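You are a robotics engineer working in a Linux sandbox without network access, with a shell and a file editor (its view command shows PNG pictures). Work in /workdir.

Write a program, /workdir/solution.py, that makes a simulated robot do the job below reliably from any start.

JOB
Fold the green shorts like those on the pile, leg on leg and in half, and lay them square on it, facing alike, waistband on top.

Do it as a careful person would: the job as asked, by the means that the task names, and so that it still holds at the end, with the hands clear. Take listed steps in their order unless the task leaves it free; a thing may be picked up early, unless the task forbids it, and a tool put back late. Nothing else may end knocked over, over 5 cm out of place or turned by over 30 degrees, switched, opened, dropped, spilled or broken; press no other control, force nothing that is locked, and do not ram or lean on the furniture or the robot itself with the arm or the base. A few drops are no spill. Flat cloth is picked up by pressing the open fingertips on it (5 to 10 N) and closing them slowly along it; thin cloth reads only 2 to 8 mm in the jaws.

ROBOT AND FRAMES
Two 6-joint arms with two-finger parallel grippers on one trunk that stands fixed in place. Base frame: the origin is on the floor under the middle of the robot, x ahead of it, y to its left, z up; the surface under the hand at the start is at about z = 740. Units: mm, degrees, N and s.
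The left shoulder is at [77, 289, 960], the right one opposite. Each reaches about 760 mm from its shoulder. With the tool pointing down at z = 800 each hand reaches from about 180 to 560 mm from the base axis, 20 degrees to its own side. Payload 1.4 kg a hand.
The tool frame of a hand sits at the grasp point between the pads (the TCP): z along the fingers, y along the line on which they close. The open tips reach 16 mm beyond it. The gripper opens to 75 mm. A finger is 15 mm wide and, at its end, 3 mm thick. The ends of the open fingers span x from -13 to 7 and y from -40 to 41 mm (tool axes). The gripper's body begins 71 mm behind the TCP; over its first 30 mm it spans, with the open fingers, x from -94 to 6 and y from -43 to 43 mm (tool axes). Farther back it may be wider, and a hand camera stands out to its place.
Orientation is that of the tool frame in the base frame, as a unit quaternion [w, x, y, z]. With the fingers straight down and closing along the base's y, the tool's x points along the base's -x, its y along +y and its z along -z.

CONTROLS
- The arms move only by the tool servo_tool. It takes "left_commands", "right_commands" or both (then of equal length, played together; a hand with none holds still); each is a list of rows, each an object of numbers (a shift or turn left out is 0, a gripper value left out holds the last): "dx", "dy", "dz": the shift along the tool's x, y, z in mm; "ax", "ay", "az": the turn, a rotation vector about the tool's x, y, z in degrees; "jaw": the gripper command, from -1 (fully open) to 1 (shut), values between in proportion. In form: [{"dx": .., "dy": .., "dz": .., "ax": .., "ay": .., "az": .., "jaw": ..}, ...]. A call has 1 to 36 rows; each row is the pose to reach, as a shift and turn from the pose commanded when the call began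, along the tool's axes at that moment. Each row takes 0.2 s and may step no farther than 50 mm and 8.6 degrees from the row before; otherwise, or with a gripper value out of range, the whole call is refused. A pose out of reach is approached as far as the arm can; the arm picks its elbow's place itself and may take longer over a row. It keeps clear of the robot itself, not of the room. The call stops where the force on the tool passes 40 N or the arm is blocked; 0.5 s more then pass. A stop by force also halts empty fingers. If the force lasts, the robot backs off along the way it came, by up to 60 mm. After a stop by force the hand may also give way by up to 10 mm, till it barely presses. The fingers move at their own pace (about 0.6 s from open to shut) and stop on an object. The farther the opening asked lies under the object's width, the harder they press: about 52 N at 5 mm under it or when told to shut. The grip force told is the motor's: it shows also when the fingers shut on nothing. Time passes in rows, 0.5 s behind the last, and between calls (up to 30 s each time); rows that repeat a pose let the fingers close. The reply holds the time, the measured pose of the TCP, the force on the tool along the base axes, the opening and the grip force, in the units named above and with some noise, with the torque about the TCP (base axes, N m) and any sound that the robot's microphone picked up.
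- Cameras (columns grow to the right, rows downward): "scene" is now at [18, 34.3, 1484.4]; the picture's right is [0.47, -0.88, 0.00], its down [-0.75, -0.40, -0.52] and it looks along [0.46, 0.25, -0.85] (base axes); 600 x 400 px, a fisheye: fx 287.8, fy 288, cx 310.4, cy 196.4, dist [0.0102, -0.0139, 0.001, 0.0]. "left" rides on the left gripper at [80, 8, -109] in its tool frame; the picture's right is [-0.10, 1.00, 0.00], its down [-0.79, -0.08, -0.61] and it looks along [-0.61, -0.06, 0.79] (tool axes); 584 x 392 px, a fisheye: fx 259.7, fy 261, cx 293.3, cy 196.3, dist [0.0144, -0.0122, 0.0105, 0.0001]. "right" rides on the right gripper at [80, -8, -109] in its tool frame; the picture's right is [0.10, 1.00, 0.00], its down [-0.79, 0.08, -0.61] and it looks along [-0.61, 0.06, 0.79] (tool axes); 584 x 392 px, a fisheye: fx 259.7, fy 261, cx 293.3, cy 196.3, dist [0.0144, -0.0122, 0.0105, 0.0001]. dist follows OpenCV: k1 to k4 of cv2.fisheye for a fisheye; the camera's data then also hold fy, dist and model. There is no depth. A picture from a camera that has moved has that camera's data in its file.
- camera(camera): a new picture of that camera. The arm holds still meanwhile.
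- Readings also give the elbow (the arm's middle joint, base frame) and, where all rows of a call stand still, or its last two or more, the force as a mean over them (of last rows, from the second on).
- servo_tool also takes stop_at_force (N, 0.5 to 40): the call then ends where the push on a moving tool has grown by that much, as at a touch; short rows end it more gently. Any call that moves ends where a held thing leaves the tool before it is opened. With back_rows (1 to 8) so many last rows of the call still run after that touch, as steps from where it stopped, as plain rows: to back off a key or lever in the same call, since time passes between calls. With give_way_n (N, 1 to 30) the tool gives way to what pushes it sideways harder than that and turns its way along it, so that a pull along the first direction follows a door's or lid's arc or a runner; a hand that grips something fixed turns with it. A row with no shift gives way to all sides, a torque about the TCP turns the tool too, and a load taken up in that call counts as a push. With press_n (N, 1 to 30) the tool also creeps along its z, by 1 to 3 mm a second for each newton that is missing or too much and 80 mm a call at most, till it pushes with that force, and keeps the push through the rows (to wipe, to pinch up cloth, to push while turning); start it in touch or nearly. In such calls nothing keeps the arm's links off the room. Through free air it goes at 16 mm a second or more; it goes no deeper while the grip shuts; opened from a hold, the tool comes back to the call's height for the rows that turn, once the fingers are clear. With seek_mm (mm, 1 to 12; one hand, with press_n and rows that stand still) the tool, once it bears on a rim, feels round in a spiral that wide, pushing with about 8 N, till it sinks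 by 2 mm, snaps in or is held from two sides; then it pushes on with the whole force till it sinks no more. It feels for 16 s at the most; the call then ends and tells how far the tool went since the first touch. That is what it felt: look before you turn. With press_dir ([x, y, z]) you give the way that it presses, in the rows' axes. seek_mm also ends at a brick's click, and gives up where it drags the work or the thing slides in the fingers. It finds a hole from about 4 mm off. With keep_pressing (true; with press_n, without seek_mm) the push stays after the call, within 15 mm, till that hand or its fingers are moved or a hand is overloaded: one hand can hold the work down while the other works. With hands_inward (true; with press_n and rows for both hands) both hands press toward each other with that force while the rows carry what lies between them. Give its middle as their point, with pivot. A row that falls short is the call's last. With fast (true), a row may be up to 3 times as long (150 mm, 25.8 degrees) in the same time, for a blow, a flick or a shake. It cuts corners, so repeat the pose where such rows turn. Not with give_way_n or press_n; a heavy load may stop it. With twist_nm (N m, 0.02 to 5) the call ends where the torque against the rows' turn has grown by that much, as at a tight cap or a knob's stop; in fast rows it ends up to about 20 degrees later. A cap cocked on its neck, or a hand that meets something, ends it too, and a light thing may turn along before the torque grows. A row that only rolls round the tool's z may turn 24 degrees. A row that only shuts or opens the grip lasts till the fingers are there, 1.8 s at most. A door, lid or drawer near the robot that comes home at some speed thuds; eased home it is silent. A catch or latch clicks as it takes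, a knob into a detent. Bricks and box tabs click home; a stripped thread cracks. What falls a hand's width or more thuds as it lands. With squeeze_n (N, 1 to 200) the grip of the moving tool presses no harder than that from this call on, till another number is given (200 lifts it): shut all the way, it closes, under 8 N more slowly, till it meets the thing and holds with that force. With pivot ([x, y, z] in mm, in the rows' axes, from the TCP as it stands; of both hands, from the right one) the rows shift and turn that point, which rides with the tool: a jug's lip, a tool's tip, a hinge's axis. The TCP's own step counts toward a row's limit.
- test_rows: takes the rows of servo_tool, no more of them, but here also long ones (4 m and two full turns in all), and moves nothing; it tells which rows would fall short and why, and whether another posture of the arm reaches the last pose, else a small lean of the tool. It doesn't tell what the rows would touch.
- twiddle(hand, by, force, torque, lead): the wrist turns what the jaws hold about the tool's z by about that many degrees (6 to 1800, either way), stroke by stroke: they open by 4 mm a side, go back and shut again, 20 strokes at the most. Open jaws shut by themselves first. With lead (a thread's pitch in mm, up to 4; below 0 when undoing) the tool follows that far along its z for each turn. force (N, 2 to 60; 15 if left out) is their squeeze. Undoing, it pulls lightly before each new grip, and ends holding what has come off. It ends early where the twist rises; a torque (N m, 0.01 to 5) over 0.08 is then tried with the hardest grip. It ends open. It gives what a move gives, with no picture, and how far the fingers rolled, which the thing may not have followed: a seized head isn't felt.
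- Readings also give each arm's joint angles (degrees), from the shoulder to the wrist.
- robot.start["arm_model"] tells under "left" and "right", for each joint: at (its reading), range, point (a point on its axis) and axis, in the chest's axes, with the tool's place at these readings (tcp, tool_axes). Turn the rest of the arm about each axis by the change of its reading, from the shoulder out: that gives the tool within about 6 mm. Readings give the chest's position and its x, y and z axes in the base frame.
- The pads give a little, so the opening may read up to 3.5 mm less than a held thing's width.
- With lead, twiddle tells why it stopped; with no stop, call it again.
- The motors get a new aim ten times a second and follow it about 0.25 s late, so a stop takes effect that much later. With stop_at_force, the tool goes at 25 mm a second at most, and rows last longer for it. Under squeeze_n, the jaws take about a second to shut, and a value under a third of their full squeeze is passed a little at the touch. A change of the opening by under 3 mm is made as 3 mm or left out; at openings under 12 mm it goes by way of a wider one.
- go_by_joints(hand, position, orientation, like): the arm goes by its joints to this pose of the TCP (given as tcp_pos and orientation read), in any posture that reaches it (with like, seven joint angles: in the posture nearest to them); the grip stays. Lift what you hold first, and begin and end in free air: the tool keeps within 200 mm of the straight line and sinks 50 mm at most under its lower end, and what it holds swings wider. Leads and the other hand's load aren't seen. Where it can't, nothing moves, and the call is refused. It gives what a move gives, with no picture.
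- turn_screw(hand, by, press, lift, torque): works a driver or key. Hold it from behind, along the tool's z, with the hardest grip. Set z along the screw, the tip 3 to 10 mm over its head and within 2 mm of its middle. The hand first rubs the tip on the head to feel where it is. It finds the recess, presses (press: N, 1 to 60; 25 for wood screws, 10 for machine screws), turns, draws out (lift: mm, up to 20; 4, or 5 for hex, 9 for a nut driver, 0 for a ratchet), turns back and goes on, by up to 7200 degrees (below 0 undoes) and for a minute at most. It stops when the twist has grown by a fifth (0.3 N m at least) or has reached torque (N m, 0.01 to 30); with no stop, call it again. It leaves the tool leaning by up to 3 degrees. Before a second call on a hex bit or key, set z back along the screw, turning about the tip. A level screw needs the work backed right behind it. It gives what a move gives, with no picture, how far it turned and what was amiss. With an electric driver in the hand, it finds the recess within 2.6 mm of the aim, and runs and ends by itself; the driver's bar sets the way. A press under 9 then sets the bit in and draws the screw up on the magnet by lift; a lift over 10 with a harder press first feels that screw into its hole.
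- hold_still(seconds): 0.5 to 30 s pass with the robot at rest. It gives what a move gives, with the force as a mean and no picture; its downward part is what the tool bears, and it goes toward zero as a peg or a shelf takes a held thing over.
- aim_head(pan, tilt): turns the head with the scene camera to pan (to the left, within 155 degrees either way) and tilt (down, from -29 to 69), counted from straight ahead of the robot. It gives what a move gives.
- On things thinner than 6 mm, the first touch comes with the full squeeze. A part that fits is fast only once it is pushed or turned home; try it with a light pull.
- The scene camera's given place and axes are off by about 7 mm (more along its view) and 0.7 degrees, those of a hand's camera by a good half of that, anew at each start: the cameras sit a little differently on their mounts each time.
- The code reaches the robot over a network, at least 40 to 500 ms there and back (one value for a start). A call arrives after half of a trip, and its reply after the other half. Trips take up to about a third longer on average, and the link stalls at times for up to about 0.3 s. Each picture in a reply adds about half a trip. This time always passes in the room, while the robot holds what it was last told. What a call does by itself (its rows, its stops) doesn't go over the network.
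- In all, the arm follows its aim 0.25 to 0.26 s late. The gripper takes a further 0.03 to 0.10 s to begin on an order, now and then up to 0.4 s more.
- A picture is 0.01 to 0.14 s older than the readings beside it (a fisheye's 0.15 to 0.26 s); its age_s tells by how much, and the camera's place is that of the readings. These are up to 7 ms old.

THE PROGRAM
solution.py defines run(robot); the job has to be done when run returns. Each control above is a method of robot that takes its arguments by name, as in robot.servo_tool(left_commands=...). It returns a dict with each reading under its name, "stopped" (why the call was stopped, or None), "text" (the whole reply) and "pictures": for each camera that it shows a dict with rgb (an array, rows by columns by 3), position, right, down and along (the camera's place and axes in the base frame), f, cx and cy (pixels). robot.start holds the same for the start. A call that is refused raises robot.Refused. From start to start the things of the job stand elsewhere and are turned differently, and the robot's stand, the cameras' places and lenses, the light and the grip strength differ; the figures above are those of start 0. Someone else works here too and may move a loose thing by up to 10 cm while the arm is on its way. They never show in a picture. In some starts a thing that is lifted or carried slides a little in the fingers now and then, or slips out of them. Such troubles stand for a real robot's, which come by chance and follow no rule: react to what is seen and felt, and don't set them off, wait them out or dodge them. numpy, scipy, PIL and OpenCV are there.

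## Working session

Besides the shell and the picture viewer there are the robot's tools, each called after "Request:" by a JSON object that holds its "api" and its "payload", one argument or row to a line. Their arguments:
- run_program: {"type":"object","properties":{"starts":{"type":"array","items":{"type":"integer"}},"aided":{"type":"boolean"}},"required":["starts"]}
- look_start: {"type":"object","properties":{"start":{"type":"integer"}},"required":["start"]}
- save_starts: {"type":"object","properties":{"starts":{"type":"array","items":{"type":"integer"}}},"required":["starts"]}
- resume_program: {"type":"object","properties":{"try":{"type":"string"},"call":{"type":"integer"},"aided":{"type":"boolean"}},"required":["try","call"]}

Start 0 reads:
clock: 0.0
left_tcp_pos: [320.5, 92.1, 954.2]
left_orientation: [0.003, 0.002, 1.0, -0.01]
left_force: [-0.1, -0.7, 0.1]
left_moment: [0.01, -0.03, 0.0]
left_width: 74.9
left_grip_force: 0.0
left_joint angles: [34.0, 20.7, 0.0, 85.9, 72.6, 89.3, 33.8]
left_elbow: [154.0, 237.0, 1207.0]
right_tcp_pos: [350.4, -181.6, 953.8]
right_orientation: [0.004, -0.002, 1.0, 0.008]
right_force: [0.0, -1.0, 0.1]
right_moment: [0.03, -0.03, 0.01]
right_width: 74.9
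right_grip_force: 0.1
right_joint angles: [19.2, 17.6, 0.0, 90.1, 71.6, 89.3, 19.0]
right_elbow: [154.1, -267.0, 1211.9]
chest position: [-0.1, -0.0, 959.9]
chest axes: [[1.0, 0.0, 0.0], [0.0, 1.0, 0.0], [0.0, 0.0, 1.0]]
head pan, tilt: [28.2, 58.5]
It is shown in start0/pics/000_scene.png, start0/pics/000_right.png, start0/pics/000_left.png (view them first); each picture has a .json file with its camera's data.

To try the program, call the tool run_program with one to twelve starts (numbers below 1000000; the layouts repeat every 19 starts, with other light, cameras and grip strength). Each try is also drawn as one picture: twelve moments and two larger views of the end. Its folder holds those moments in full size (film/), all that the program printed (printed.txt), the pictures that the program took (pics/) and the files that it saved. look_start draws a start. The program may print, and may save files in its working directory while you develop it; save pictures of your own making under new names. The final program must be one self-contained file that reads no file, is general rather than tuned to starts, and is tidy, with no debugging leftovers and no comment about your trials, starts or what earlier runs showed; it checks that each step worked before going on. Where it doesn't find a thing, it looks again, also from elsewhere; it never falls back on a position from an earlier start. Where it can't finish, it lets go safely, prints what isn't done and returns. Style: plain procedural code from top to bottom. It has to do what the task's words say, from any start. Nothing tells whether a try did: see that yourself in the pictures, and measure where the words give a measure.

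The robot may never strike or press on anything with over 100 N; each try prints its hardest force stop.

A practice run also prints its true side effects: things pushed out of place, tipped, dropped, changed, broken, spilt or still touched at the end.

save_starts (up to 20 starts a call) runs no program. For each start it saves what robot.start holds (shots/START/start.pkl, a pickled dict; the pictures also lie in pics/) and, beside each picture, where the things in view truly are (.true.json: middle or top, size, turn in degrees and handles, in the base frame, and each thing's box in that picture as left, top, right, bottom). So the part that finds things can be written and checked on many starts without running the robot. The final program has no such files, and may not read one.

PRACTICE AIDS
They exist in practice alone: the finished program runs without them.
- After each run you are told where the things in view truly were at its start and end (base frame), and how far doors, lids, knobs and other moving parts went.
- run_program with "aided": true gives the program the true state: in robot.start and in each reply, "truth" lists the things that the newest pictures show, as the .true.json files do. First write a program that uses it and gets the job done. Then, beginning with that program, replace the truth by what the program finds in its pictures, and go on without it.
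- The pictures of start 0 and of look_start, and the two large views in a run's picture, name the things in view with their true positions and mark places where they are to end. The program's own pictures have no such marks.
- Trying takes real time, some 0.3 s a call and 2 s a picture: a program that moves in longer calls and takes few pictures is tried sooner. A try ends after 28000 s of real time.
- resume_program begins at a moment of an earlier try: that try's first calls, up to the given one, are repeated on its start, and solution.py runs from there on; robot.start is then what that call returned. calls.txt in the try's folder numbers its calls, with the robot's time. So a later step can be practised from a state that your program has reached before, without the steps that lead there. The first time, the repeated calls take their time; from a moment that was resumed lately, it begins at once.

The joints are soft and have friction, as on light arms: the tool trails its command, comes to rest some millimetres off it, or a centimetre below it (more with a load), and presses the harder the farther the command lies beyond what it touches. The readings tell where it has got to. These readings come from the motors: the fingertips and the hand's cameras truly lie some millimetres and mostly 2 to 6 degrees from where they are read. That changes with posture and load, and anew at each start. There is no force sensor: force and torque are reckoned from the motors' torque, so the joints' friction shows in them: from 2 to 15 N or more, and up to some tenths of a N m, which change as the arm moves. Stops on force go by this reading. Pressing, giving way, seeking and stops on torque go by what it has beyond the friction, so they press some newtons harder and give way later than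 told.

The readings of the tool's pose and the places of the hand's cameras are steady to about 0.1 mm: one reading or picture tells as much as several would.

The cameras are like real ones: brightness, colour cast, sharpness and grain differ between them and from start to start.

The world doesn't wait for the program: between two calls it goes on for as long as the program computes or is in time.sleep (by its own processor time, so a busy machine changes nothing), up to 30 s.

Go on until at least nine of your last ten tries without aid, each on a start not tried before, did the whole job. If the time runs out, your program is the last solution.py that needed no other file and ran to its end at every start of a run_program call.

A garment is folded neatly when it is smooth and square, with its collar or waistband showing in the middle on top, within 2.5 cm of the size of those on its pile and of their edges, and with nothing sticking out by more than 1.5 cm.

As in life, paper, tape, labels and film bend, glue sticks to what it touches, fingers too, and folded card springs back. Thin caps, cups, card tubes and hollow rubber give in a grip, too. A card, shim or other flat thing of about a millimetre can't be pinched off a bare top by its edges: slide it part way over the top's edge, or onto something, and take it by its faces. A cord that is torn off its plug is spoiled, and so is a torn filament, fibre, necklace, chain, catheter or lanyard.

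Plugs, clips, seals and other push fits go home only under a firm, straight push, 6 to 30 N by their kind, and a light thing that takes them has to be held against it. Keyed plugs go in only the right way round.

```bash
cd /workdir && ls -laR . | head -50 && cat start0/pics/*.json; nproc; free -g; python3 -c "import cv2, scipy, numpy; print(cv2.__version__, scipy.__version__, numpy.__version__)"
```

```text
.:
total 16
drwxr-xr-x  4 agent agent 4096 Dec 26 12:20 .
drwxr-xr-x 22 root  root  4096 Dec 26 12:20 ..
drwxr-xr-x  2 agent agent 4096 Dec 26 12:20 pics
drwxr-xr-x  3 agent agent 4096 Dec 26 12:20 start0

./pics:
total 8
drwxr-xr-x 2 agent agent 4096 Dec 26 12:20 .
drwxr-xr-x 4 agent agent 4096 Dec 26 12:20 ..

./start0:
total 12
drwxr-xr-x 3 agent agent 4096 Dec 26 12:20 .
drwxr-xr-x 4 agent agent 4096 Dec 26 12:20 ..
drwxr-xr-x 2 agent agent 4096 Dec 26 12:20 pics

./start0/pics:
total 960
drwxr-xr-x 2 agent agent   4096 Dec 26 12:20 .
drwxr-xr-x 3 agent agent   4096 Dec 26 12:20 ..
-rw-r--r-- 1 agent agent    273 Jan  1  1970 000_left.json
-rw-r--r-- 1 agent agent 337374 Jan  1  1970 000_left.png
-rw-r--r-- 1 agent agent    271 Jan  1  1970 000_right.json
-rw-r--r-- 1 agent agent 297442 Jan  1  1970 000_right.png
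-rw-r--r-- 1 agent agent    265 Jan  1  1970 000_scene.json
-rw-r--r-- 1 agent agent 320566 Jan  1  1970 000_scene.png
{"position": [240.7, 101.4, 1062.8], "right": [0.0994, 0.9948, -0.019], "down": [0.7826, -0.0664, 0.6189], "along": [0.6145, -0.0764, -0.7852], "f": 259.7, "cx": 293.3, "cy": 196.3, "fy": 261.0, "dist": [0.0144, -0.0122, 0.0105, 0.0001], "model": "fisheye", "age_s": 0.186}{"position": [269.5, -192.2, 1062.3], "right": [-0.1021, 0.9947, 0.0136], "down": [0.7806, 0.0716, 0.6209], "along": [0.6165, 0.074, -0.7838], "f": 259.7, "cx": 293.3, "cy": 196.3, "fy": 261.0, "dist": [0.0144, -0.0122, 0.0105, 0.0001], "model": "fisheye", "age_s": 0.22}{"position": [18.0, 34.3, 1484.4], "right": [0.4728, -0.8811, 0.0], "down": [-0.7514, -0.4032, -0.5222], "along": [0.4602, 0.2469, -0.8528], "f": 287.8, "cx": 310.4, "cy": 196.4, "fy": 288.0, "dist": [0.0102, -0.0139, 0.001, 0.0], "model": "fisheye", "age_s": 0.25}2
               total        used        free      shared  buff/cache   available
Mem:               3           0           3           0           0           3
Swap:              0           0           0
4.12.0 1.16.1 2.3.5
```

View /workdir/start0/pics/000_scene.png

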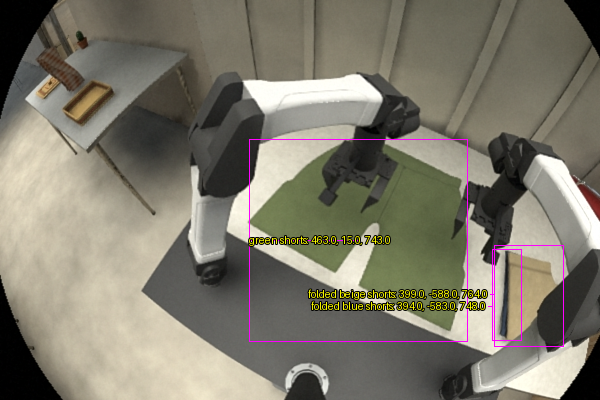

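View /workdir/start0/pics/000_right.png

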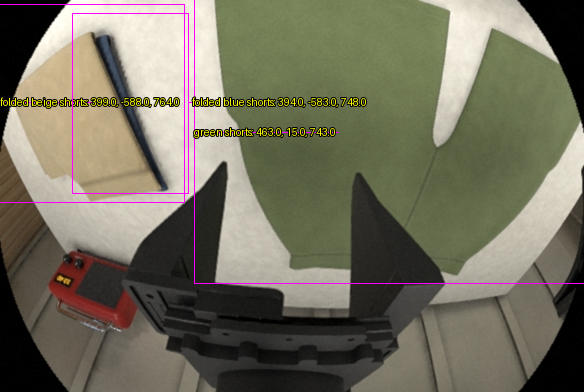

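View /workdir/start0/pics/000_left.png

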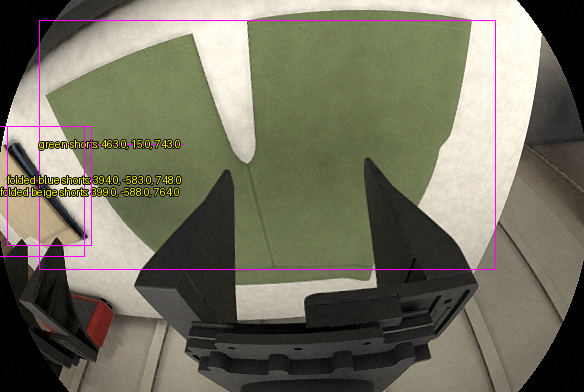

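Request:
{"api": "save_starts", "payload": {
  "starts": [0,1,2,3,4,5,6,7,8,9,10,11,12,13,14,15,16,17,18]
}}

```text
shots/0: start.pkl, pics/000_scene.true.json, pics/000_right.true.json, pics/000_left.true.json
shots/1: start.pkl, pics/000_scene.true.json, pics/000_right.true.json, pics/000_left.true.json
shots/2: start.pkl, pics/000_scene.true.json, pics/000_right.true.json, pics/000_left.true.json
shots/3: start.pkl, pics/000_scene.true.json, pics/000_right.true.json, pics/000_left.true.json
shots/4: start.pkl, pics/000_scene.true.json, pics/000_right.true.json, pics/000_left.true.json
shots/5: start.pkl, pics/000_scene.true.json, pics/000_right.true.json, pics/000_left.true.json
shots/6: start.pkl, pics/000_scene.true.json, pics/000_right.true.json, pics/000_left.true.json
shots/7: start.pkl, pics/000_scene.true.json, pics/000_right.true.json, pics/000_left.true.json
shots/8: start.pkl, pics/000_scene.true.json, pics/000_right.true.json, pics/000_left.true.json
shots/9: start.pkl, pics/000_scene.true.json, pics/000_right.true.json, pics/000_left.true.json
shots/10: start.pkl, pics/000_scene.true.json, pics/000_right.true.json, pics/000_left.true.json
shots/11: start.pkl, pics/000_scene.true.json, pics/000_right.true.json, pics/000_left.true.json
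shots/12: start.pkl, pics/000_scene.true.json, pics/000_right.true.json, pics/000_left.true.json
shots/13: start.pkl, pics/000_scene.true.json, pics/000_right.true.json, pics/000_left.true.json
shots/14: start.pkl, pics/000_scene.true.json, pics/000_right.true.json, pics/000_left.true.json
shots/15: start.pkl, pics/000_scene.true.json, pics/000_right.true.json, pics/000_left.true.json
shots/16: start.pkl, pics/000_scene.true.json, pics/000_right.true.json, pics/000_left.true.json
shots/17: start.pkl, pics/000_scene.true.json, pics/000_right.true.json, pics/000_left.true.json
shots/18: start.pkl, pics/000_scene.true.json, pics/000_right.true.json, pics/000_left.true.json
```

Request:
{"api": "look_start", "payload": {
  "start": 1
}}

```text
clock: 0.0
left_tcp_pos: [328.4, 74.0, 953.2]
left_orientation: [0.007, 0.001, 1.0, 0.001]
left_force: [-0.1, 0.5, 0.5]
left_moment: [-0.02, 0.01, 0.0]
left_width: 75.0
left_grip_force: 0.0
left_joint angles: [36.1, 24.9, 0.0, 80.1, 74.5, 90.6, 36.0]
left_elbow: [166.0, 222.9, 1199.1]
right_tcp_pos: [314.6, -239.7, 953.1]
right_orientation: [0.006, 0.0, 1.0, 0.006]
right_force: [-0.6, -0.1, 0.3]
right_moment: [0.0, -0.01, -0.04]
right_width: 75.0
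right_grip_force: 0.0
right_joint angles: [11.1, 6.7, 0.0, 103.6, 69.0, 89.4, 11.1]
right_elbow: [110.0, -290.0, 1222.1]
chest position: [0.0, 0.0, 960.2]
chest axes: [[1.0, 0.0, 0.0], [0.0, 1.0, 0.0], [0.0, 0.0, 1.0]]
head pan, tilt: [14.8, 68.8]
pictures: runs/002_start1/pics/000_scene.png, runs/002_start1/pics/000_right.png, runs/002_start1/pics/000_left.png
```

```bash
cd /workdir && ls shots/0 shots/0/pics; cat shots/0/pics/000_scene.true.json; echo; python3 -c "
import pickle
d=pickle.load(open('shots/0/start.pkl','rb'))
for k,v in d.items():
    if k=='pictures':
        for c,p in v.items(): print(c,{a:(b if a!='rgb' else b.shape) for a,b in p.items()})
    else: print(k,repr(v))
"
for i in $(seq 0 18); do echo $i; python3 -c "
import json
seen={}
for c in ['scene','left','right']:
    d=json.load(open('shots/$i/pics/000_%s.true.json'%c))
    for t in (d if isinstance(d,list) else d.get('things',d)):
        seen[t['name']]={k:v for k,v in t.items() if k not in('box','name')}
for k,v in seen.items(): print('  ',k,v)
"; done
```

```text
shots/0:
pics
start.pkl

shots/0/pics:
000_left.json
000_left.png
000_left.true.json
000_right.json
000_right.png
000_right.true.json
000_scene.json
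000_scene.png
000_scene.true.json
{"time_s": 0.0, "things": [{"name": "green shorts", "centre": [463.0, 15.0, 743.0], "corners": [[209.0, -289.0, 746.0], [694.0, -196.0, 747.0], [714.0, 197.0, 751.0], [242.0, 344.0, 746.0]], "top_z": 758.0, "own_corners": [[242.0, 344.0, 746.0], [209.0, -289.0, 746.0], [694.0, -196.0, 747.0], [714.0, 197.0, 751.0]], "lies_open": 1.0, "neck": [705.0, 2.0, 742.0], "box": [249, 139, 467, 341]}, {"name": "folded beige shorts", "centre": [399.0, -588.0, 764.0], "size": [317.0, 278.0, 16.0], "yaw": -78.0, "tilt": 0, "foot_top_z": [756.0, 772.0], "box": [494, 245, 563, 346]}, {"name": "folded blue shorts", "centre": [394.0, -583.0, 748.0], "size": [317.0, 278.0, 16.0], "yaw": -81.0, "tilt": 0, "foot_top_z": [737.0, 758.0], "box": [492, 249, 521, 340]}]}
stopped None
text 'clock: 0.0\nleft_tcp_pos: [320.5, 92.1, 954.2]\nleft_orientation: [0.003, 0.002, 1.0, -0.01]\nleft_force: [-0.1, -0.7, 0.1]\nleft_moment: [0.01, -0.03, 0.0]\nleft_width: 74.9\nleft_grip_force: 0.0\nleft_joint angles: [34.0, 20.7, 0.0, 85.9, 72.6, 89.3, 33.8]\nleft_elbow: [154.0, 237.0, 1207.0]\nright_tcp_pos: [350.4, -181.6, 953.8]\nright_orientation: [0.004, -0.002, 1.0, 0.008]\nright_force: [0.0, -1.0, 0.1]\nright_moment: [0.03, -0.03, 0.01]\nright_width: 74.9\nright_grip_force: 0.1\nright_joint angles: [19.2, 17.6, 0.0, 90.1, 71.6, 89.3, 19.0]\nright_elbow: [154.1, -267.0, 1211.9]\nchest position: [-0.1, -0.0, 959.9]\nchest axes: [[1.0, 0.0, 0.0], [0.0, 1.0, 0.0], [0.0, 0.0, 1.0]]\nhead pan, tilt: [28.2, 58.5]'
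clock 0.0
left_tcp_pos [320.5, 92.1, 954.2]
left_orientation [0.003, 0.002, 1.0, -0.01]
left_force [-0.1, -0.7, 0.1]
left_moment [0.01, -0.03, 0.0]
left_width 74.9
left_grip_force 0.0
left_joint angles [34.0, 20.7, 0.0, 85.9, 72.6, 89.3, 33.8]
left_elbow [154.0, 237.0, 1207.0]
right_tcp_pos [350.4, -181.6, 953.8]
right_orientation [0.004, -0.002, 1.0, 0.008]
right_force [0.0, -1.0, 0.1]
right_moment [0.03, -0.03, 0.01]
right_width 74.9
right_grip_force 0.1
right_joint angles [19.2, 17.6, 0.0, 90.1, 71.6, 89.3, 19.0]
right_elbow [154.1, -267.0, 1211.9]
chest position [-0.1, -0.0, 959.9]
chest axes [[1.0, 0.0, 0.0], [0.0, 1.0, 0.0], [0.0, 0.0, 1.0]]
head pan, tilt [28.2, 58.5]
scene {'position': array([  18. ,   34.3, 1484.4]), 'right': array([ 0.4728, -0.8811,  0.    ]), 'down': array([-0.7514, -0.4032, -0.5222]), 'along': array([ 0.4602,  0.2469, -0.8528]), 'f': 287.8, 'cx': 310.4, 'cy': 196.4, 'fy': 288.0, 'dist': array([ 0.0102, -0.0139,  0.001 ,  0.    ]), 'model': 'fisheye', 'age_s': 0.25, 'rgb': (400, 600, 3)}
right {'position': array([ 269.5, -192.2, 1062.3]), 'right': array([-0.1021,  0.9947,  0.0136]), 'down': array([0.7806, 0.0716, 0.6209]), 'along': array([ 0.6165,  0.074 , -0.7838]), 'f': 259.7, 'cx': 293.3, 'cy': 196.3, 'fy': 261.0, 'dist': array([ 0.0144, -0.0122,  0.0105,  0.0001]), 'model': 'fisheye', 'age_s': 0.22, 'rgb': (392, 584, 3)}
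left {'position': array([ 240.7,  101.4, 1062.8]), 'right': array([ 0.0994,  0.9948, -0.019 ]), 'down': array([ 0.7826, -0.0664,  0.6189]), 'along': array([ 0.6145, -0.0764, -0.7852]), 'f': 259.7, 'cx': 293.3, 'cy': 196.3, 'fy': 261.0, 'dist': array([ 0.0144, -0.0122,  0.0105,  0.0001]), 'model': 'fisheye', 'age_s': 0.186, 'rgb': (392, 584, 3)}
arm_model {'left': {'at': [34.02, 20.67, 0.0, 85.89, 72.56, 89.29, 33.83], 'range': [[-148.0, 173.0], [-88.0, 118.0], [0.0, 0.0], [2.0, 175.0], [-88.0, 88.0], [2.0, 178.0], [-118.0, 118.0]], 'point': [[60.0, 300.0, -40.9], [76.6, 288.8, 0.0], [76.6, 288.8, 0.0], [153.8, 236.6, 247.0], [362.6, 95.7, 234.7], [396.3, 73.0, 161.3], [363.8, 94.4, 125.4]], 'axis': [[0.0, 0.0, -1.0], [0.5595, 0.8288, 0.0], [0.0, 0.0, 0.0], [0.5595, 0.8288, 0.0], [0.5595, 0.8288, 0.0], [0.8287, -0.5595, 0.0152], [-0.0057, 0.0188, 0.9998]], 'slides': [False, False, False, False, False, False, False], 'tcp': [320.5, 92.1, -5.8], 'tool_axes': [[-1.0, 0.0033, -0.0058], [0.0034, 0.9998, -0.0188], [0.0057, -0.0188, -0.9998]]}, 'right': {'at': [19.16, 17.61, 0.0, 90.05, 71.57, 89.32, 18.98], 'range': [[-148.0, 173.0], [-88.0, 118.0], [0.0, 0.0], [2.0, 175.0], [-88.0, 88.0], [2.0, 178.0], [-118.0, 118.0]], 'point': [[60.0, -300.0, -40.9], [78.9, -293.4, 0.0], [78.9, -293.4, 0.0], [154.3, -267.2, 251.6], [392.0, -184.6, 234.5], [430.3, -171.3, 161.0], [393.3, -183.7, 125.2]], 'axis': [[0.0, 0.0, 1.0], [-0.3282, 0.9446, 0.0], [0.0, 0.0, 0.0], [-0.3282, 0.9446, 0.0], [-0.3282, 0.9446, 0.0], [-0.9445, -0.3282, -0.0134], [0.0088, 0.0156, -0.9998]], 'slides': [False, False, False, False, False, False, False], 'tcp': [350.4, -181.8, -6.2], 'tool_axes': [[-1.0, -0.0032, -0.0088], [-0.0033, 0.9999, 0.0156], [0.0088, 0.0156, -0.9998]]}}
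0
   green shorts {'centre': [463.0, 15.0, 743.0], 'corners': [[209.0, -289.0, 746.0], [694.0, -196.0, 747.0], [714.0, 197.0, 751.0], [242.0, 344.0, 746.0]], 'top_z': 758.0, 'own_corners': [[242.0, 344.0, 746.0], [209.0, -289.0, 746.0], [694.0, -196.0, 747.0], [714.0, 197.0, 751.0]], 'lies_open': 1.0, 'neck': [705.0, 2.0, 742.0]}
   folded beige shorts {'centre': [399.0, -588.0, 764.0], 'size': [317.0, 278.0, 16.0], 'yaw': -78.0, 'tilt': 0, 'foot_top_z': [756.0, 772.0]}
   folded blue shorts {'centre': [394.0, -583.0, 748.0], 'size': [317.0, 278.0, 16.0], 'yaw': -81.0, 'tilt': 0, 'foot_top_z': [737.0, 758.0]}
1
   green shorts {'centre': [528.0, -65.0, 743.0], 'corners': [[272.0, 237.0, 746.0], [309.0, -396.0, 747.0], [781.0, -249.0, 747.0], [757.0, 143.0, 751.0]], 'top_z': 758.0, 'own_corners': [[272.0, 237.0, 746.0], [309.0, -396.0, 747.0], [781.0, -249.0, 747.0], [757.0, 143.0, 751.0]], 'lies_open': 1.0, 'neck': [770.0, -51.0, 742.0]}
   folded beige shorts {'centre': [385.0, -619.0, 764.0], 'size': [317.0, 278.0, 16.0], 'yaw': -82.0, 'tilt': 0, 'foot_top_z': [756.0, 772.0]}
   folded blue shorts {'centre': [379.0, -616.0, 748.0], 'size': [317.0, 278.0, 16.0], 'yaw': -84.0, 'tilt': 0, 'foot_top_z': [737.0, 758.0]}
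2
   green shorts {'centre': [458.0, 16.0, 743.0], 'corners': [[170.0, 288.0, 746.0], [277.0, -337.0, 746.0], [729.0, -139.0, 747.0], [663.0, 248.0, 751.0]], 'top_z': 758.0, 'own_corners': [[170.0, 288.0, 746.0], [277.0, -337.0, 746.0], [729.0, -139.0, 747.0], [663.0, 248.0, 751.0]], 'lies_open': 1.0, 'neck': [697.0, 56.0, 742.0]}
3
   green shorts {'centre': [488.0, 39.0, 743.0], 'corners': [[207.0, -240.0, 747.0], [698.0, -192.0, 747.0], [755.0, 197.0, 751.0], [299.0, 387.0, 747.0]], 'top_z': 759.0, 'own_corners': [[299.0, 387.0, 747.0], [207.0, -240.0, 747.0], [698.0, -192.0, 747.0], [755.0, 197.0, 751.0]], 'lies_open': 1.0, 'neck': [727.0, 4.0, 742.0]}
4
   green shorts {'centre': [506.0, 32.0, 743.0], 'corners': [[250.0, 335.0, 746.0], [287.0, -298.0, 746.0], [759.0, -152.0, 747.0], [735.0, 240.0, 751.0]], 'top_z': 758.0, 'own_corners': [[250.0, 335.0, 746.0], [287.0, -298.0, 746.0], [759.0, -152.0, 747.0], [735.0, 240.0, 751.0]], 'lies_open': 1.0, 'neck': [748.0, 46.0, 742.0]}
   folded beige shorts {'centre': [368.0, -527.0, 764.0], 'size': [317.0, 278.0, 16.0], 'yaw': -85.0, 'tilt': 0, 'foot_top_z': [756.0, 772.0]}
   folded blue shorts {'centre': [361.0, -526.0, 748.0], 'size': [317.0, 278.0, 16.0], 'yaw': -87.0, 'tilt': 0, 'foot_top_z': [737.0, 758.0]}
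5
   green shorts {'centre': [432.0, 42.0, 743.0], 'corners': [[168.0, 337.0, 746.0], [223.0, -295.0, 746.0], [690.0, -135.0, 747.0], [655.0, 257.0, 751.0]], 'top_z': 758.0, 'own_corners': [[168.0, 337.0, 746.0], [223.0, -295.0, 746.0], [690.0, -135.0, 747.0], [655.0, 257.0, 751.0]], 'lies_open': 1.0, 'neck': [673.0, 63.0, 742.0]}
6
   green shorts {'centre': [460.0, 23.0, 743.0], 'corners': [[205.0, 326.0, 746.0], [240.0, -307.0, 746.0], [712.0, -162.0, 747.0], [690.0, 230.0, 751.0]], 'top_z': 759.0, 'own_corners': [[205.0, 326.0, 746.0], [240.0, -307.0, 746.0], [712.0, -162.0, 747.0], [690.0, 230.0, 751.0]], 'lies_open': 1.0, 'neck': [702.0, 36.0, 742.0]}
   folded beige shorts {'centre': [395.0, -586.0, 764.0], 'size': [317.0, 278.0, 16.0], 'yaw': -104.0, 'tilt': 0, 'foot_top_z': [756.0, 772.0]}
   folded blue shorts {'centre': [394.0, -575.0, 748.0], 'size': [317.0, 278.0, 16.0], 'yaw': -107.0, 'tilt': 0, 'foot_top_z': [737.0, 758.0]}
7
   green shorts {'centre': [546.0, 83.0, 743.0], 'corners': [[278.0, 375.0, 746.0], [340.0, -256.0, 746.0], [806.0, -91.0, 747.0], [767.0, 300.0, 751.0]], 'top_z': 758.0, 'own_corners': [[278.0, 375.0, 746.0], [340.0, -256.0, 746.0], [806.0, -91.0, 747.0], [767.0, 300.0, 751.0]], 'lies_open': 1.0, 'neck': [787.0, 107.0, 742.0]}
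8
   green shorts {'centre': [532.0, 133.0, 743.0], 'corners': [[281.0, -173.0, 746.0], [765.0, -75.0, 747.0], [781.0, 317.0, 751.0], [308.0, 460.0, 746.0]], 'top_z': 758.0, 'own_corners': [[308.0, 460.0, 746.0], [281.0, -173.0, 746.0], [765.0, -75.0, 747.0], [781.0, 317.0, 751.0]], 'lies_open': 1.0, 'neck': [774.0, 123.0, 742.0]}
9
   green shorts {'centre': [459.0, -46.0, 743.0], 'corners': [[188.0, -335.0, 746.0], [678.0, -269.0, 747.0], [720.0, 122.0, 751.0], [257.0, 295.0, 746.0]], 'top_z': 759.0, 'own_corners': [[257.0, 295.0, 746.0], [188.0, -335.0, 746.0], [678.0, -269.0, 747.0], [720.0, 122.0, 751.0]], 'lies_open': 1.0, 'neck': [700.0, -72.0, 742.0]}
10
   green shorts {'centre': [490.0, -35.0, 743.0], 'corners': [[199.0, 234.0, 746.0], [313.0, -390.0, 746.0], [763.0, -187.0, 747.0], [692.0, 199.0, 751.0]], 'top_z': 758.0, 'own_corners': [[199.0, 234.0, 746.0], [313.0, -390.0, 746.0], [763.0, -187.0, 747.0], [692.0, 199.0, 751.0]], 'lies_open': 1.0, 'neck': [728.0, 8.0, 742.0]}
11
   green shorts {'centre': [472.0, 43.0, 743.0], 'corners': [[195.0, -240.0, 746.0], [686.0, -185.0, 747.0], [736.0, 205.0, 751.0], [278.0, 389.0, 746.0]], 'top_z': 759.0, 'own_corners': [[278.0, 389.0, 746.0], [195.0, -240.0, 746.0], [686.0, -185.0, 747.0], [736.0, 205.0, 751.0]], 'lies_open': 1.0, 'neck': [712.0, 12.0, 742.0]}
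12
   green shorts {'centre': [512.0, 118.0, 743.0], 'corners': [[214.0, 379.0, 746.0], [344.0, -241.0, 746.0], [789.0, -27.0, 747.0], [708.0, 357.0, 751.0]], 'top_z': 759.0, 'own_corners': [[214.0, 379.0, 746.0], [344.0, -241.0, 746.0], [789.0, -27.0, 747.0], [708.0, 357.0, 751.0]], 'lies_open': 1.0, 'neck': [749.0, 167.0, 742.0]}
13
   green shorts {'centre': [456.0, 137.0, 743.0], 'corners': [[204.0, 443.0, 746.0], [233.0, -190.0, 746.0], [706.0, -50.0, 747.0], [688.0, 342.0, 751.0]], 'top_z': 759.0, 'own_corners': [[204.0, 443.0, 746.0], [233.0, -190.0, 746.0], [706.0, -50.0, 747.0], [688.0, 342.0, 751.0]], 'lies_open': 1.0, 'neck': [698.0, 148.0, 742.0]}
14
   green shorts {'centre': [476.0, 132.0, 743.0], 'corners': [[182.0, 398.0, 746.0], [303.0, -225.0, 746.0], [751.0, -17.0, 747.0], [676.0, 368.0, 751.0]], 'top_z': 758.0, 'own_corners': [[182.0, 398.0, 746.0], [303.0, -225.0, 746.0], [751.0, -17.0, 747.0], [676.0, 368.0, 751.0]], 'lies_open': 1.0, 'neck': [714.0, 178.0, 742.0]}
15
   green shorts {'centre': [462.0, 3.0, 743.0], 'corners': [[210.0, -302.0, 746.0], [694.0, -206.0, 747.0], [712.0, 186.0, 751.0], [239.0, 331.0, 746.0]], 'top_z': 758.0, 'own_corners': [[239.0, 331.0, 746.0], [210.0, -302.0, 746.0], [694.0, -206.0, 747.0], [712.0, 186.0, 751.0]], 'lies_open': 1.0, 'neck': [704.0, -8.0, 742.0]}
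16
   green shorts {'centre': [473.0, -1.0, 743.0], 'corners': [[229.0, 311.0, 746.0], [242.0, -323.0, 746.0], [719.0, -194.0, 747.0], [710.0, 198.0, 751.0]], 'top_z': 758.0, 'own_corners': [[229.0, 311.0, 746.0], [242.0, -323.0, 746.0], [719.0, -194.0, 747.0], [710.0, 198.0, 751.0]], 'lies_open': 1.0, 'neck': [715.0, 4.0, 742.0]}
17
   green shorts {'centre': [439.0, 90.0, 743.0], 'corners': [[184.0, 393.0, 746.0], [219.0, -240.0, 746.0], [691.0, -95.0, 747.0], [669.0, 298.0, 751.0]], 'top_z': 759.0, 'own_corners': [[184.0, 393.0, 746.0], [219.0, -240.0, 746.0], [691.0, -95.0, 747.0], [669.0, 298.0, 751.0]], 'lies_open': 1.0, 'neck': [681.0, 103.0, 742.0]}
   folded beige shorts {'centre': [440.0, -484.0, 764.0], 'size': [317.0, 278.0, 16.0], 'yaw': -93.0, 'tilt': 0, 'foot_top_z': [756.0, 772.0]}
   folded blue shorts {'centre': [432.0, -481.0, 748.0], 'size': [317.0, 278.0, 16.0], 'yaw': -96.0, 'tilt': 0, 'foot_top_z': [737.0, 758.0]}
18
   green shorts {'centre': [469.0, 27.0, 743.0], 'corners': [[188.0, -252.0, 746.0], [679.0, -203.0, 747.0], [736.0, 185.0, 751.0], [279.0, 375.0, 746.0]], 'top_z': 758.0, 'own_corners': [[279.0, 375.0, 746.0], [188.0, -252.0, 746.0], [679.0, -203.0, 747.0], [736.0, 185.0, 751.0]], 'lies_open': 1.0, 'neck': [708.0, -7.0, 742.0]}
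```

View /workdir/runs/002_start1/pics/000_scene.png

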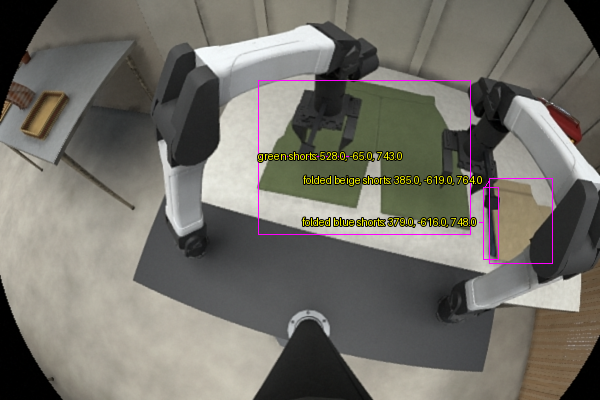

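```bash
cd /workdir && mkdir -p dev && cat > dev/montage.py <<'E'
import pickle, numpy as np, cv2
for cam in ['scene','right']:
    ims=[]
    for i in range(19):
        d=pickle.load(open(f'shots/{i}/start.pkl','rb'))
        im=cv2.resize(d['pictures'][cam]['rgb'][...,::-1],(400,267),interpolation=cv2.INTER_AREA)
        cv2.putText(im,str(i),(5,20),0,0.7,(0,255,255),2); ims.append(im)
    ims.append(np.zeros_like(ims[0]))
    cv2.imwrite(f'dev/m_{cam}.png',np.vstack([np.hstack(ims[r*4:r*4+4]) for r in range(5)]))
E
python3 dev/montage.py
```

```text
(no output)
```

View /workdir/dev/m_scene.png

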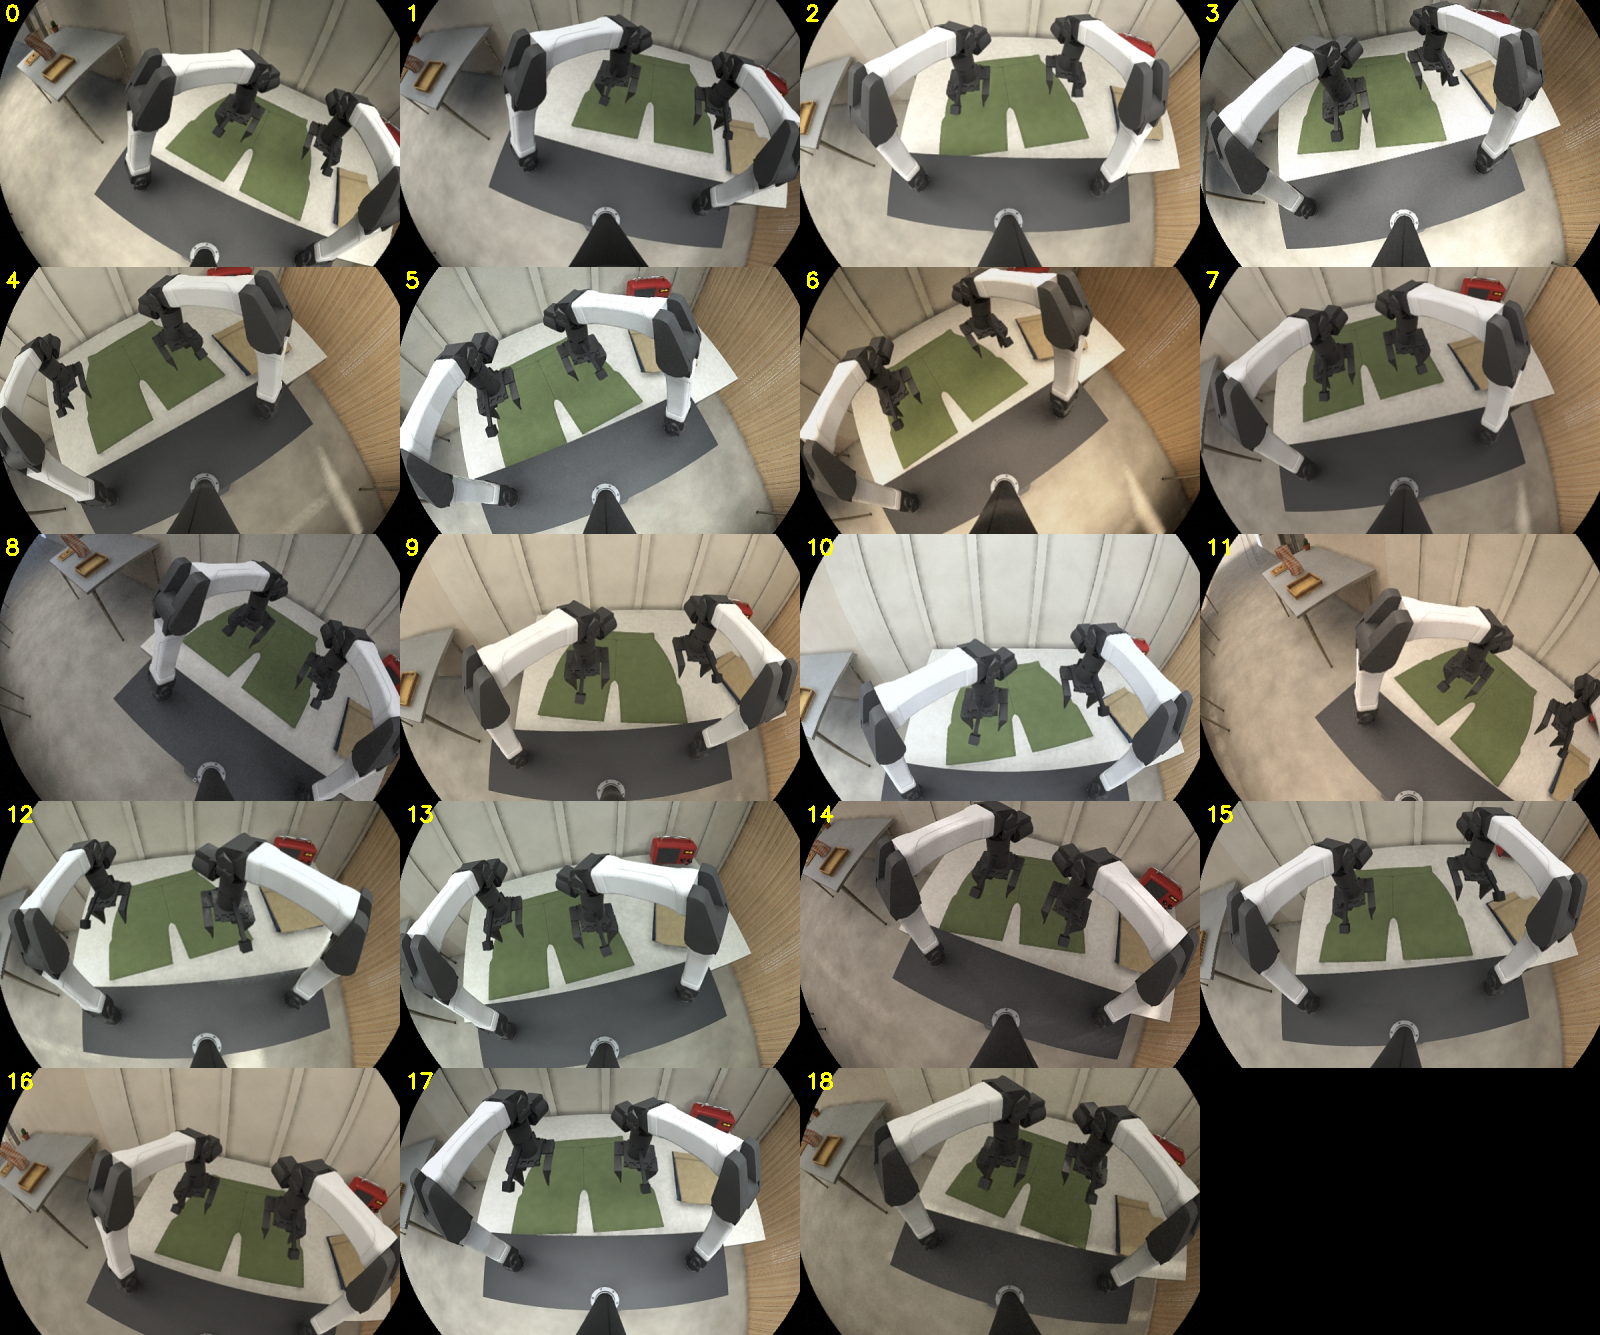

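```bash
cd /workdir && cat > dev/lib0.py <<'E'
import time, pickle
import numpy as np, cv2
from scipy.spatial.transform import Rotation as Rot

BASE = {"left": np.array([60., 300.]), "right": np.array([60., -300.])}
DOWN = np.diag([-1., 1., -1.])

def rot(axis, deg):
    axis = np.asarray(axis, float)
    return Rot.from_rotvec(axis / np.linalg.norm(axis) * np.radians(deg)).as_matrix()

def tool(yaw=0., lean=0., toward=0.):
    """yaw about vertical, then fingers leaning by lean toward the heading `toward`."""
    t = np.radians(toward)
    return rot([np.sin(t), -np.cos(t), 0], lean) @ rot([0, 0, 1], yaw) @ DOWN

def heading(hand, p):
    d = np.asarray(p)[:2] - BASE[hand]
    return np.degrees(np.arctan2(d[1], d[0]))

def pose(r, hand):
    w, x, y, z = r[hand + "_orientation"]
    return np.array(r[hand + "_tcp_pos"], float), Rot.from_quat([x, y, z, w]).as_matrix()

def quat(R):
    x, y, z, w = Rot.from_matrix(R).as_quat()
    return [float(w), float(x), float(y), float(z)]

def project(pic, P):
    d = np.asarray(P, float) - pic["position"]
    x, y, z = d @ pic["right"], d @ pic["down"], d @ pic["along"]
    r = np.hypot(x, y) + 1e-9
    t = np.arctan2(r, z)
    k = pic["dist"]
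    td = t * (1 + k[0] * t**2 + k[1] * t**4 + k[2] * t**6 + k[3] * t**8)
    return np.stack([pic["cx"] + pic["f"] * td * x / r, pic["cy"] + pic["fy"] * td * y / r], -1)

def rays(pic, uv):
    uv = np.asarray(uv, float)
    a, b = (uv[..., 0] - pic["cx"]) / pic["f"], (uv[..., 1] - pic["cy"]) / pic["fy"]
    td = np.hypot(a, b) + 1e-9
    t = td.copy(); k = pic["dist"]
    for _ in range(8):
        t = td / (1 + k[0] * t**2 + k[1] * t**4 + k[2] * t**6 + k[3] * t**8)
    s = np.sin(t) / td
    return (a * s)[..., None] * pic["right"] + (b * s)[..., None] * pic["down"] + np.cos(t)[..., None] * pic["along"]

def on_plane(pic, uv, z):
    d = rays(pic, uv)
    return pic["position"] + d * ((z - pic["position"][2]) / d[..., 2])[..., None]

def top_view(pic, z, x0=50, x1=950, y0=-900, y1=600, res=2.):
    X, Y = np.meshgrid(np.arange(x1, x0, -res), np.arange(y1, y0, -res), indexing="ij")
    uv = project(pic, np.stack([X, Y, np.full_like(X, z)], -1)).astype(np.float32)
    return cv2.remap(pic["rgb"], uv[..., 0], uv[..., 1], cv2.INTER_CUBIC)
E
cat > dev/e1.py <<'E'

def run(robot):
    log = {}
    def snap(name, cam):
        r = robot.camera(camera=cam)
        log[name] = r
        pickle.dump(log, open("log.pkl", "wb"))
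        return r
    def go(hand, p, R, **k):
        t = time.time()
        try:
            r = robot.go_by_joints(hand=hand, position=[float(v) for v in p], orientation=quat(R), **k)
            print(hand, p, r["text"].replace("\n", " | "), time.time() - t)
        except robot.Refused as e:
            print("refused", hand, p, e)
    go("left", (200, 560, 980), tool(60))
    go("right", (400, -560, 1000), tool(-20))
    snap("pile1", "right")
    go("right", (400, -560, 900), tool(-20, -25, 0))
    snap("pile2", "right")
    go("right", (330, -330, 880), tool(-70))
    snap("pile3", "right")
    go("right", (60, -600, 980), tool(-90))
    r = robot.aim_head(pan=-15, tilt=55)
    print(r["text"], list(r["pictures"]))
    snap("s1", "scene")
    robot.aim_head(pan=-50, tilt=48)
    snap("s2", "scene")
    robot.aim_head(pan=0, tilt=55)
    snap("s3", "scene")
    r = robot.servo_tool(left_commands=[{"dz": -10}])
    print(r["text"], list(r["pictures"]), r.keys())
E
cat dev/lib0.py dev/e1.py > solution.py
```

```text
(no output)
```

Request:
{"api": "run_program", "payload": {
  "starts": [0],
  "aided": true
}}

```text
start 0: the program ran to its end; ended at 15 s after 15 calls; force stops 0; side effects: none; picture: runs/003_start0/film.png
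truly, at the start (base frame, mm): green shorts middle [463.0, 15.0, 743.0], its own corners (two of the hem, then the upper outer ends) [[242.0, 344.0, 746.0], [209.0, -289.0, 746.0], [694.0, -196.0, 747.0], [714.0, 197.0, 751.0]], the middle of its top edge [705.0, 2.0, 742.0], 100% lying open; folded beige shorts middle [399.0, -588.0, 764.0], turned -78.0 degrees; folded blue shorts middle [394.0, -583.0, 748.0], turned -81.0 degrees
truly, at the end (base frame, mm): green shorts middle [463.0, 15.0, 743.0], its own corners (two of the hem, then the upper outer ends) [[242.0, 344.0, 746.0], [209.0, -289.0, 746.0], [694.0, -196.0, 747.0], [714.0, 197.0, 751.0]], the middle of its top edge [705.0, 2.0, 742.0], 100% lying open; folded beige shorts middle [399.0, -588.0, 764.0], turned -78.0 degrees; folded blue shorts middle [394.0, -583.0, 748.0], turned -81.0 degrees
rce: 0.1 | left_joint angles: [-61.2, 15.5, 0.0, 87.5, 76.7, 90.3, -1.0] | left_elbow: [104.0, 379.1, 1213.8] | right_tcp_pos: [60.6, -599.9, 980.3] | right_orientation: [0.002, 0.708, 0.706, -0.004] | right_force: [0.1, 2.8, -1.4] | right_moment: [0.0, 0.01, -0.03] | right_width: 74.9 | right_grip_force: 0.1 | right_joint angles: [-89.8, 15.3, 0.0, 87.0, 77.2, 90.1, 0.4] | right_elbow: [60.0, -389.9, 1214.9] | chest position: [-0.1, -0.0, 959.9] | chest axes: [[1.0, -0.0002, 0.0], [0.0002, 1.0, 0.0], [0.0, 0.0, 1.0]] | head pan, tilt: [28.2, 58.5] 2.85125470161438
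clock: 8.9
left_tcp_pos: [203.2, 563.7, 977.3]
left_orientation: [0.001, -0.501, 0.865, 0.004]
left_force: [1.2, 1.8, 0.4]
left_moment: [0.05, -0.02, 0.06]
left_width: 74.9
left_grip_force: 0.1
left_joint angles: [-61.2, 15.5, 0.0, 87.5, 76.7, 90.3, -1.0]
left_elbow: [104.0, 379.1, 1213.8]
right_tcp_pos: [60.0, -600.1, 980.1]
right_orientation: [0.002, 0.709, 0.705, -0.004]
right_force: [-0.5, 1.8, -1.6]
right_moment: [0.01, 0.01, -0.01]
right_width: 74.9
right_grip_force: 0.1
right_joint angles: [-90.0, 15.3, 0.0, 87.0, 77.2, 90.2, 0.4]
right_elbow: [60.0, -389.9, 1214.9]
chest position: [-0.1, -0.0, 959.9]
chest axes: [[1.0, 0.0, 0.0], [0.0, 1.0, 0.0], [0.0, 0.0, 1.0]]
head pan, tilt: [-14.9, 55.0] []
clock: 14.7
left_tcp_pos: [200.5, 559.7, 982.5]
left_orientation: [-0.007, -0.501, 0.865, -0.001]
left_force: [-0.2, -0.7, -1.6]
left_moment: [0.06, 0.01, 0.01]
left_width: 74.9
left_grip_force: 0.0
left_joint angles: [-61.2, 15.4, 0.0, 86.6, 78.7, 90.3, -1.0]
left_elbow: [103.0, 379.0, 1214.1]
right_tcp_pos: [59.9, -600.3, 980.3]
right_orientation: [0.002, 0.709, 0.705, -0.004]
right_force: [0.8, 0.6, -0.6]
right_moment: [-0.01, 0.01, 0.03]
right_width: 74.9
right_grip_force: 0.1
right_joint angles: [-90.0, 15.4, 0.0, 86.9, 77.2, 90.2, 0.3]
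right_elbow: [60.0, -389.9, 1214.9]
left joints allow a turn about the tool's z of: [120.0, -120.0]
chest position: [-0.1, -0.0, 959.9]
chest axes: [[1.0, 0.0, 0.0], [0.0, 1.0, 0.0], [0.0, 0.0, 1.0]]
head pan, tilt: [-0.1, 55.1] [] dict_keys(['stopped', 'text', 'clock', 'left_tcp_pos', 'left_orientation', 'left_force', 'left_moment', 'left_width', 'left_grip_force', 'left_joint angles', 'left_elbow', 'right_tcp_pos', 'right_orientation', 'right_force', 'right_moment', 'right_width', 'right_grip_force', 'right_joint angles', 'right_elbow', "left joints allow a turn about the tool's z of", 'chest position', 'chest axes', 'head pan, tilt', 'truth', 'pictures'])
```

```bash
cd /workdir; ls -R runs/003_start0; cat runs/003_start0/calls.txt; cut -c1-700 runs/003_start0/printed.txt | head -8
```

```text
runs/003_start0:
calls.txt
film
film.png
log.pkl
pics
printed.txt
solution.py

runs/003_start0/film:
00_0s.png
01_0s.png
02_5s.png
03_5s.png
04_9s.png
05_9s.png
06_11s.png
07_11s.png
08_14s.png
09_14s.png
10_15s.png
11_15s.png

runs/003_start0/pics:
000_left.json
000_left.png
000_right.json
000_right.png
000_scene.json
000_scene.png
003_right.json
003_right.png
005_right.json
005_right.png
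007_right.json
007_right.png
011_scene.json
011_scene.png
013_scene.json
013_scene.png
015_scene.json
015_scene.png
1 1.9 s go_by_joints
2 2.5 s camera
3 3.3 s camera
4 4.8 s go_by_joints
5 5.1 s camera
6 7.1 s go_by_joints
7 8.9 s aim_head
8 9.2 s camera
9 11.0 s aim_head
10 11.3 s camera
11 13.3 s aim_head
12 13.5 s camera
13 14.7 s servo_tool
left (200, 560, 980) clock: 1.9 | left_tcp_pos: [203.6, 564.1, 977.2] | left_orientation: [0.002, -0.502, 0.865, 0.004] | left_force: [0.6, 0.3, -0.6] | left_moment: [0.07, -0.02, 0.05] | left_width: 74.9 | left_grip_force: 0.0 | left_joint angles: [-61.2, 15.5, 0.0, 87.4, 76.6, 90.3, -1.0] | left_elbow: [104.0, 379.1, 1213.8] | right_tcp_pos: [350.5, -181.6, 953.8] | right_orientation: [0.004, -0.002, 1.0, 0.008] | right_force: [0.5, -0.2, -0.7] | right_moment: [0.04, -0.02, 0.02] | right_width: 74.9 | right_grip_force: 0.1 | right_joint angles: [19.1, 17.6, 0.0, 90.1, 71.6, 89.3, 19.0] | right_elbow: [154.1, -267.0, 1211.9] | chest position: [-0.2, -0.0, 959.9] | chest axes: [[1.0, 0.0002,
refused right (400, -560, 1000) it found no way there; nothing moved
refused right (400, -560, 900) it found no way there; nothing moved
right (330, -330, 880) clock: 4.8 | left_tcp_pos: [203.6, 563.7, 977.3] | left_orientation: [0.002, -0.502, 0.865, 0.004] | left_force: [0.6, 1.9, 0.3] | left_moment: [0.01, 0.01, 0.01] | left_width: 74.9 | left_grip_force: 0.0 | left_joint angles: [-61.1, 15.5, 0.0, 87.5, 76.7, 90.3, -1.0] | left_elbow: [104.0, 379.1, 1213.8] | right_tcp_pos: [330.8, -329.1, 878.9] | right_orientation: [-0.005, 0.568, 0.823, -0.001] | right_force: [-0.1, 0.9, -0.1] | right_moment: [-0.04, 0.01, 0.0] | right_width: 74.9 | right_grip_force: 0.1 | right_joint angles: [-13.9, 10.0, 0.0, 117.4, 53.1, 89.9, 55.4] | right_elbow: [124.0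, -316.3, 1220.0] | chest position: [-0.1, -0.0, 959.9] | chest axes: [[1.0, -0.
right (60, -600, 980) clock: 7.1 | left_tcp_pos: [203.3, 563.7, 977.3] | left_orientation: [0.001, -0.501, 0.865, 0.004] | left_force: [0.6, 1.8, 0.9] | left_moment: [0.03, -0.02, 0.04] | left_width: 74.9 | left_grip_force: 0.1 | left_joint angles: [-61.2, 15.5, 0.0, 87.5, 76.7, 90.3, -1.0] | left_elbow: [104.0, 379.1, 1213.8] | right_tcp_pos: [60.6, -599.9, 980.3] | right_orientation: [0.002, 0.708, 0.706, -0.004] | right_force: [0.1, 2.8, -1.4] | right_moment: [0.0, 0.01, -0.03] | right_width: 74.9 | right_grip_force: 0.1 | right_joint angles: [-89.8, 15.3, 0.0, 87.0, 77.2, 90.1, 0.4] | right_elbow: [60.0, -389.9, 1214.9] | chest position: [-0.1, -0.0, 959.9] | chest axes: [[1.0, -0.0002, 
clock: 8.9
left_tcp_pos: [203.2, 563.7, 977.3]
left_orientation: [0.001, -0.501, 0.865, 0.004]
```

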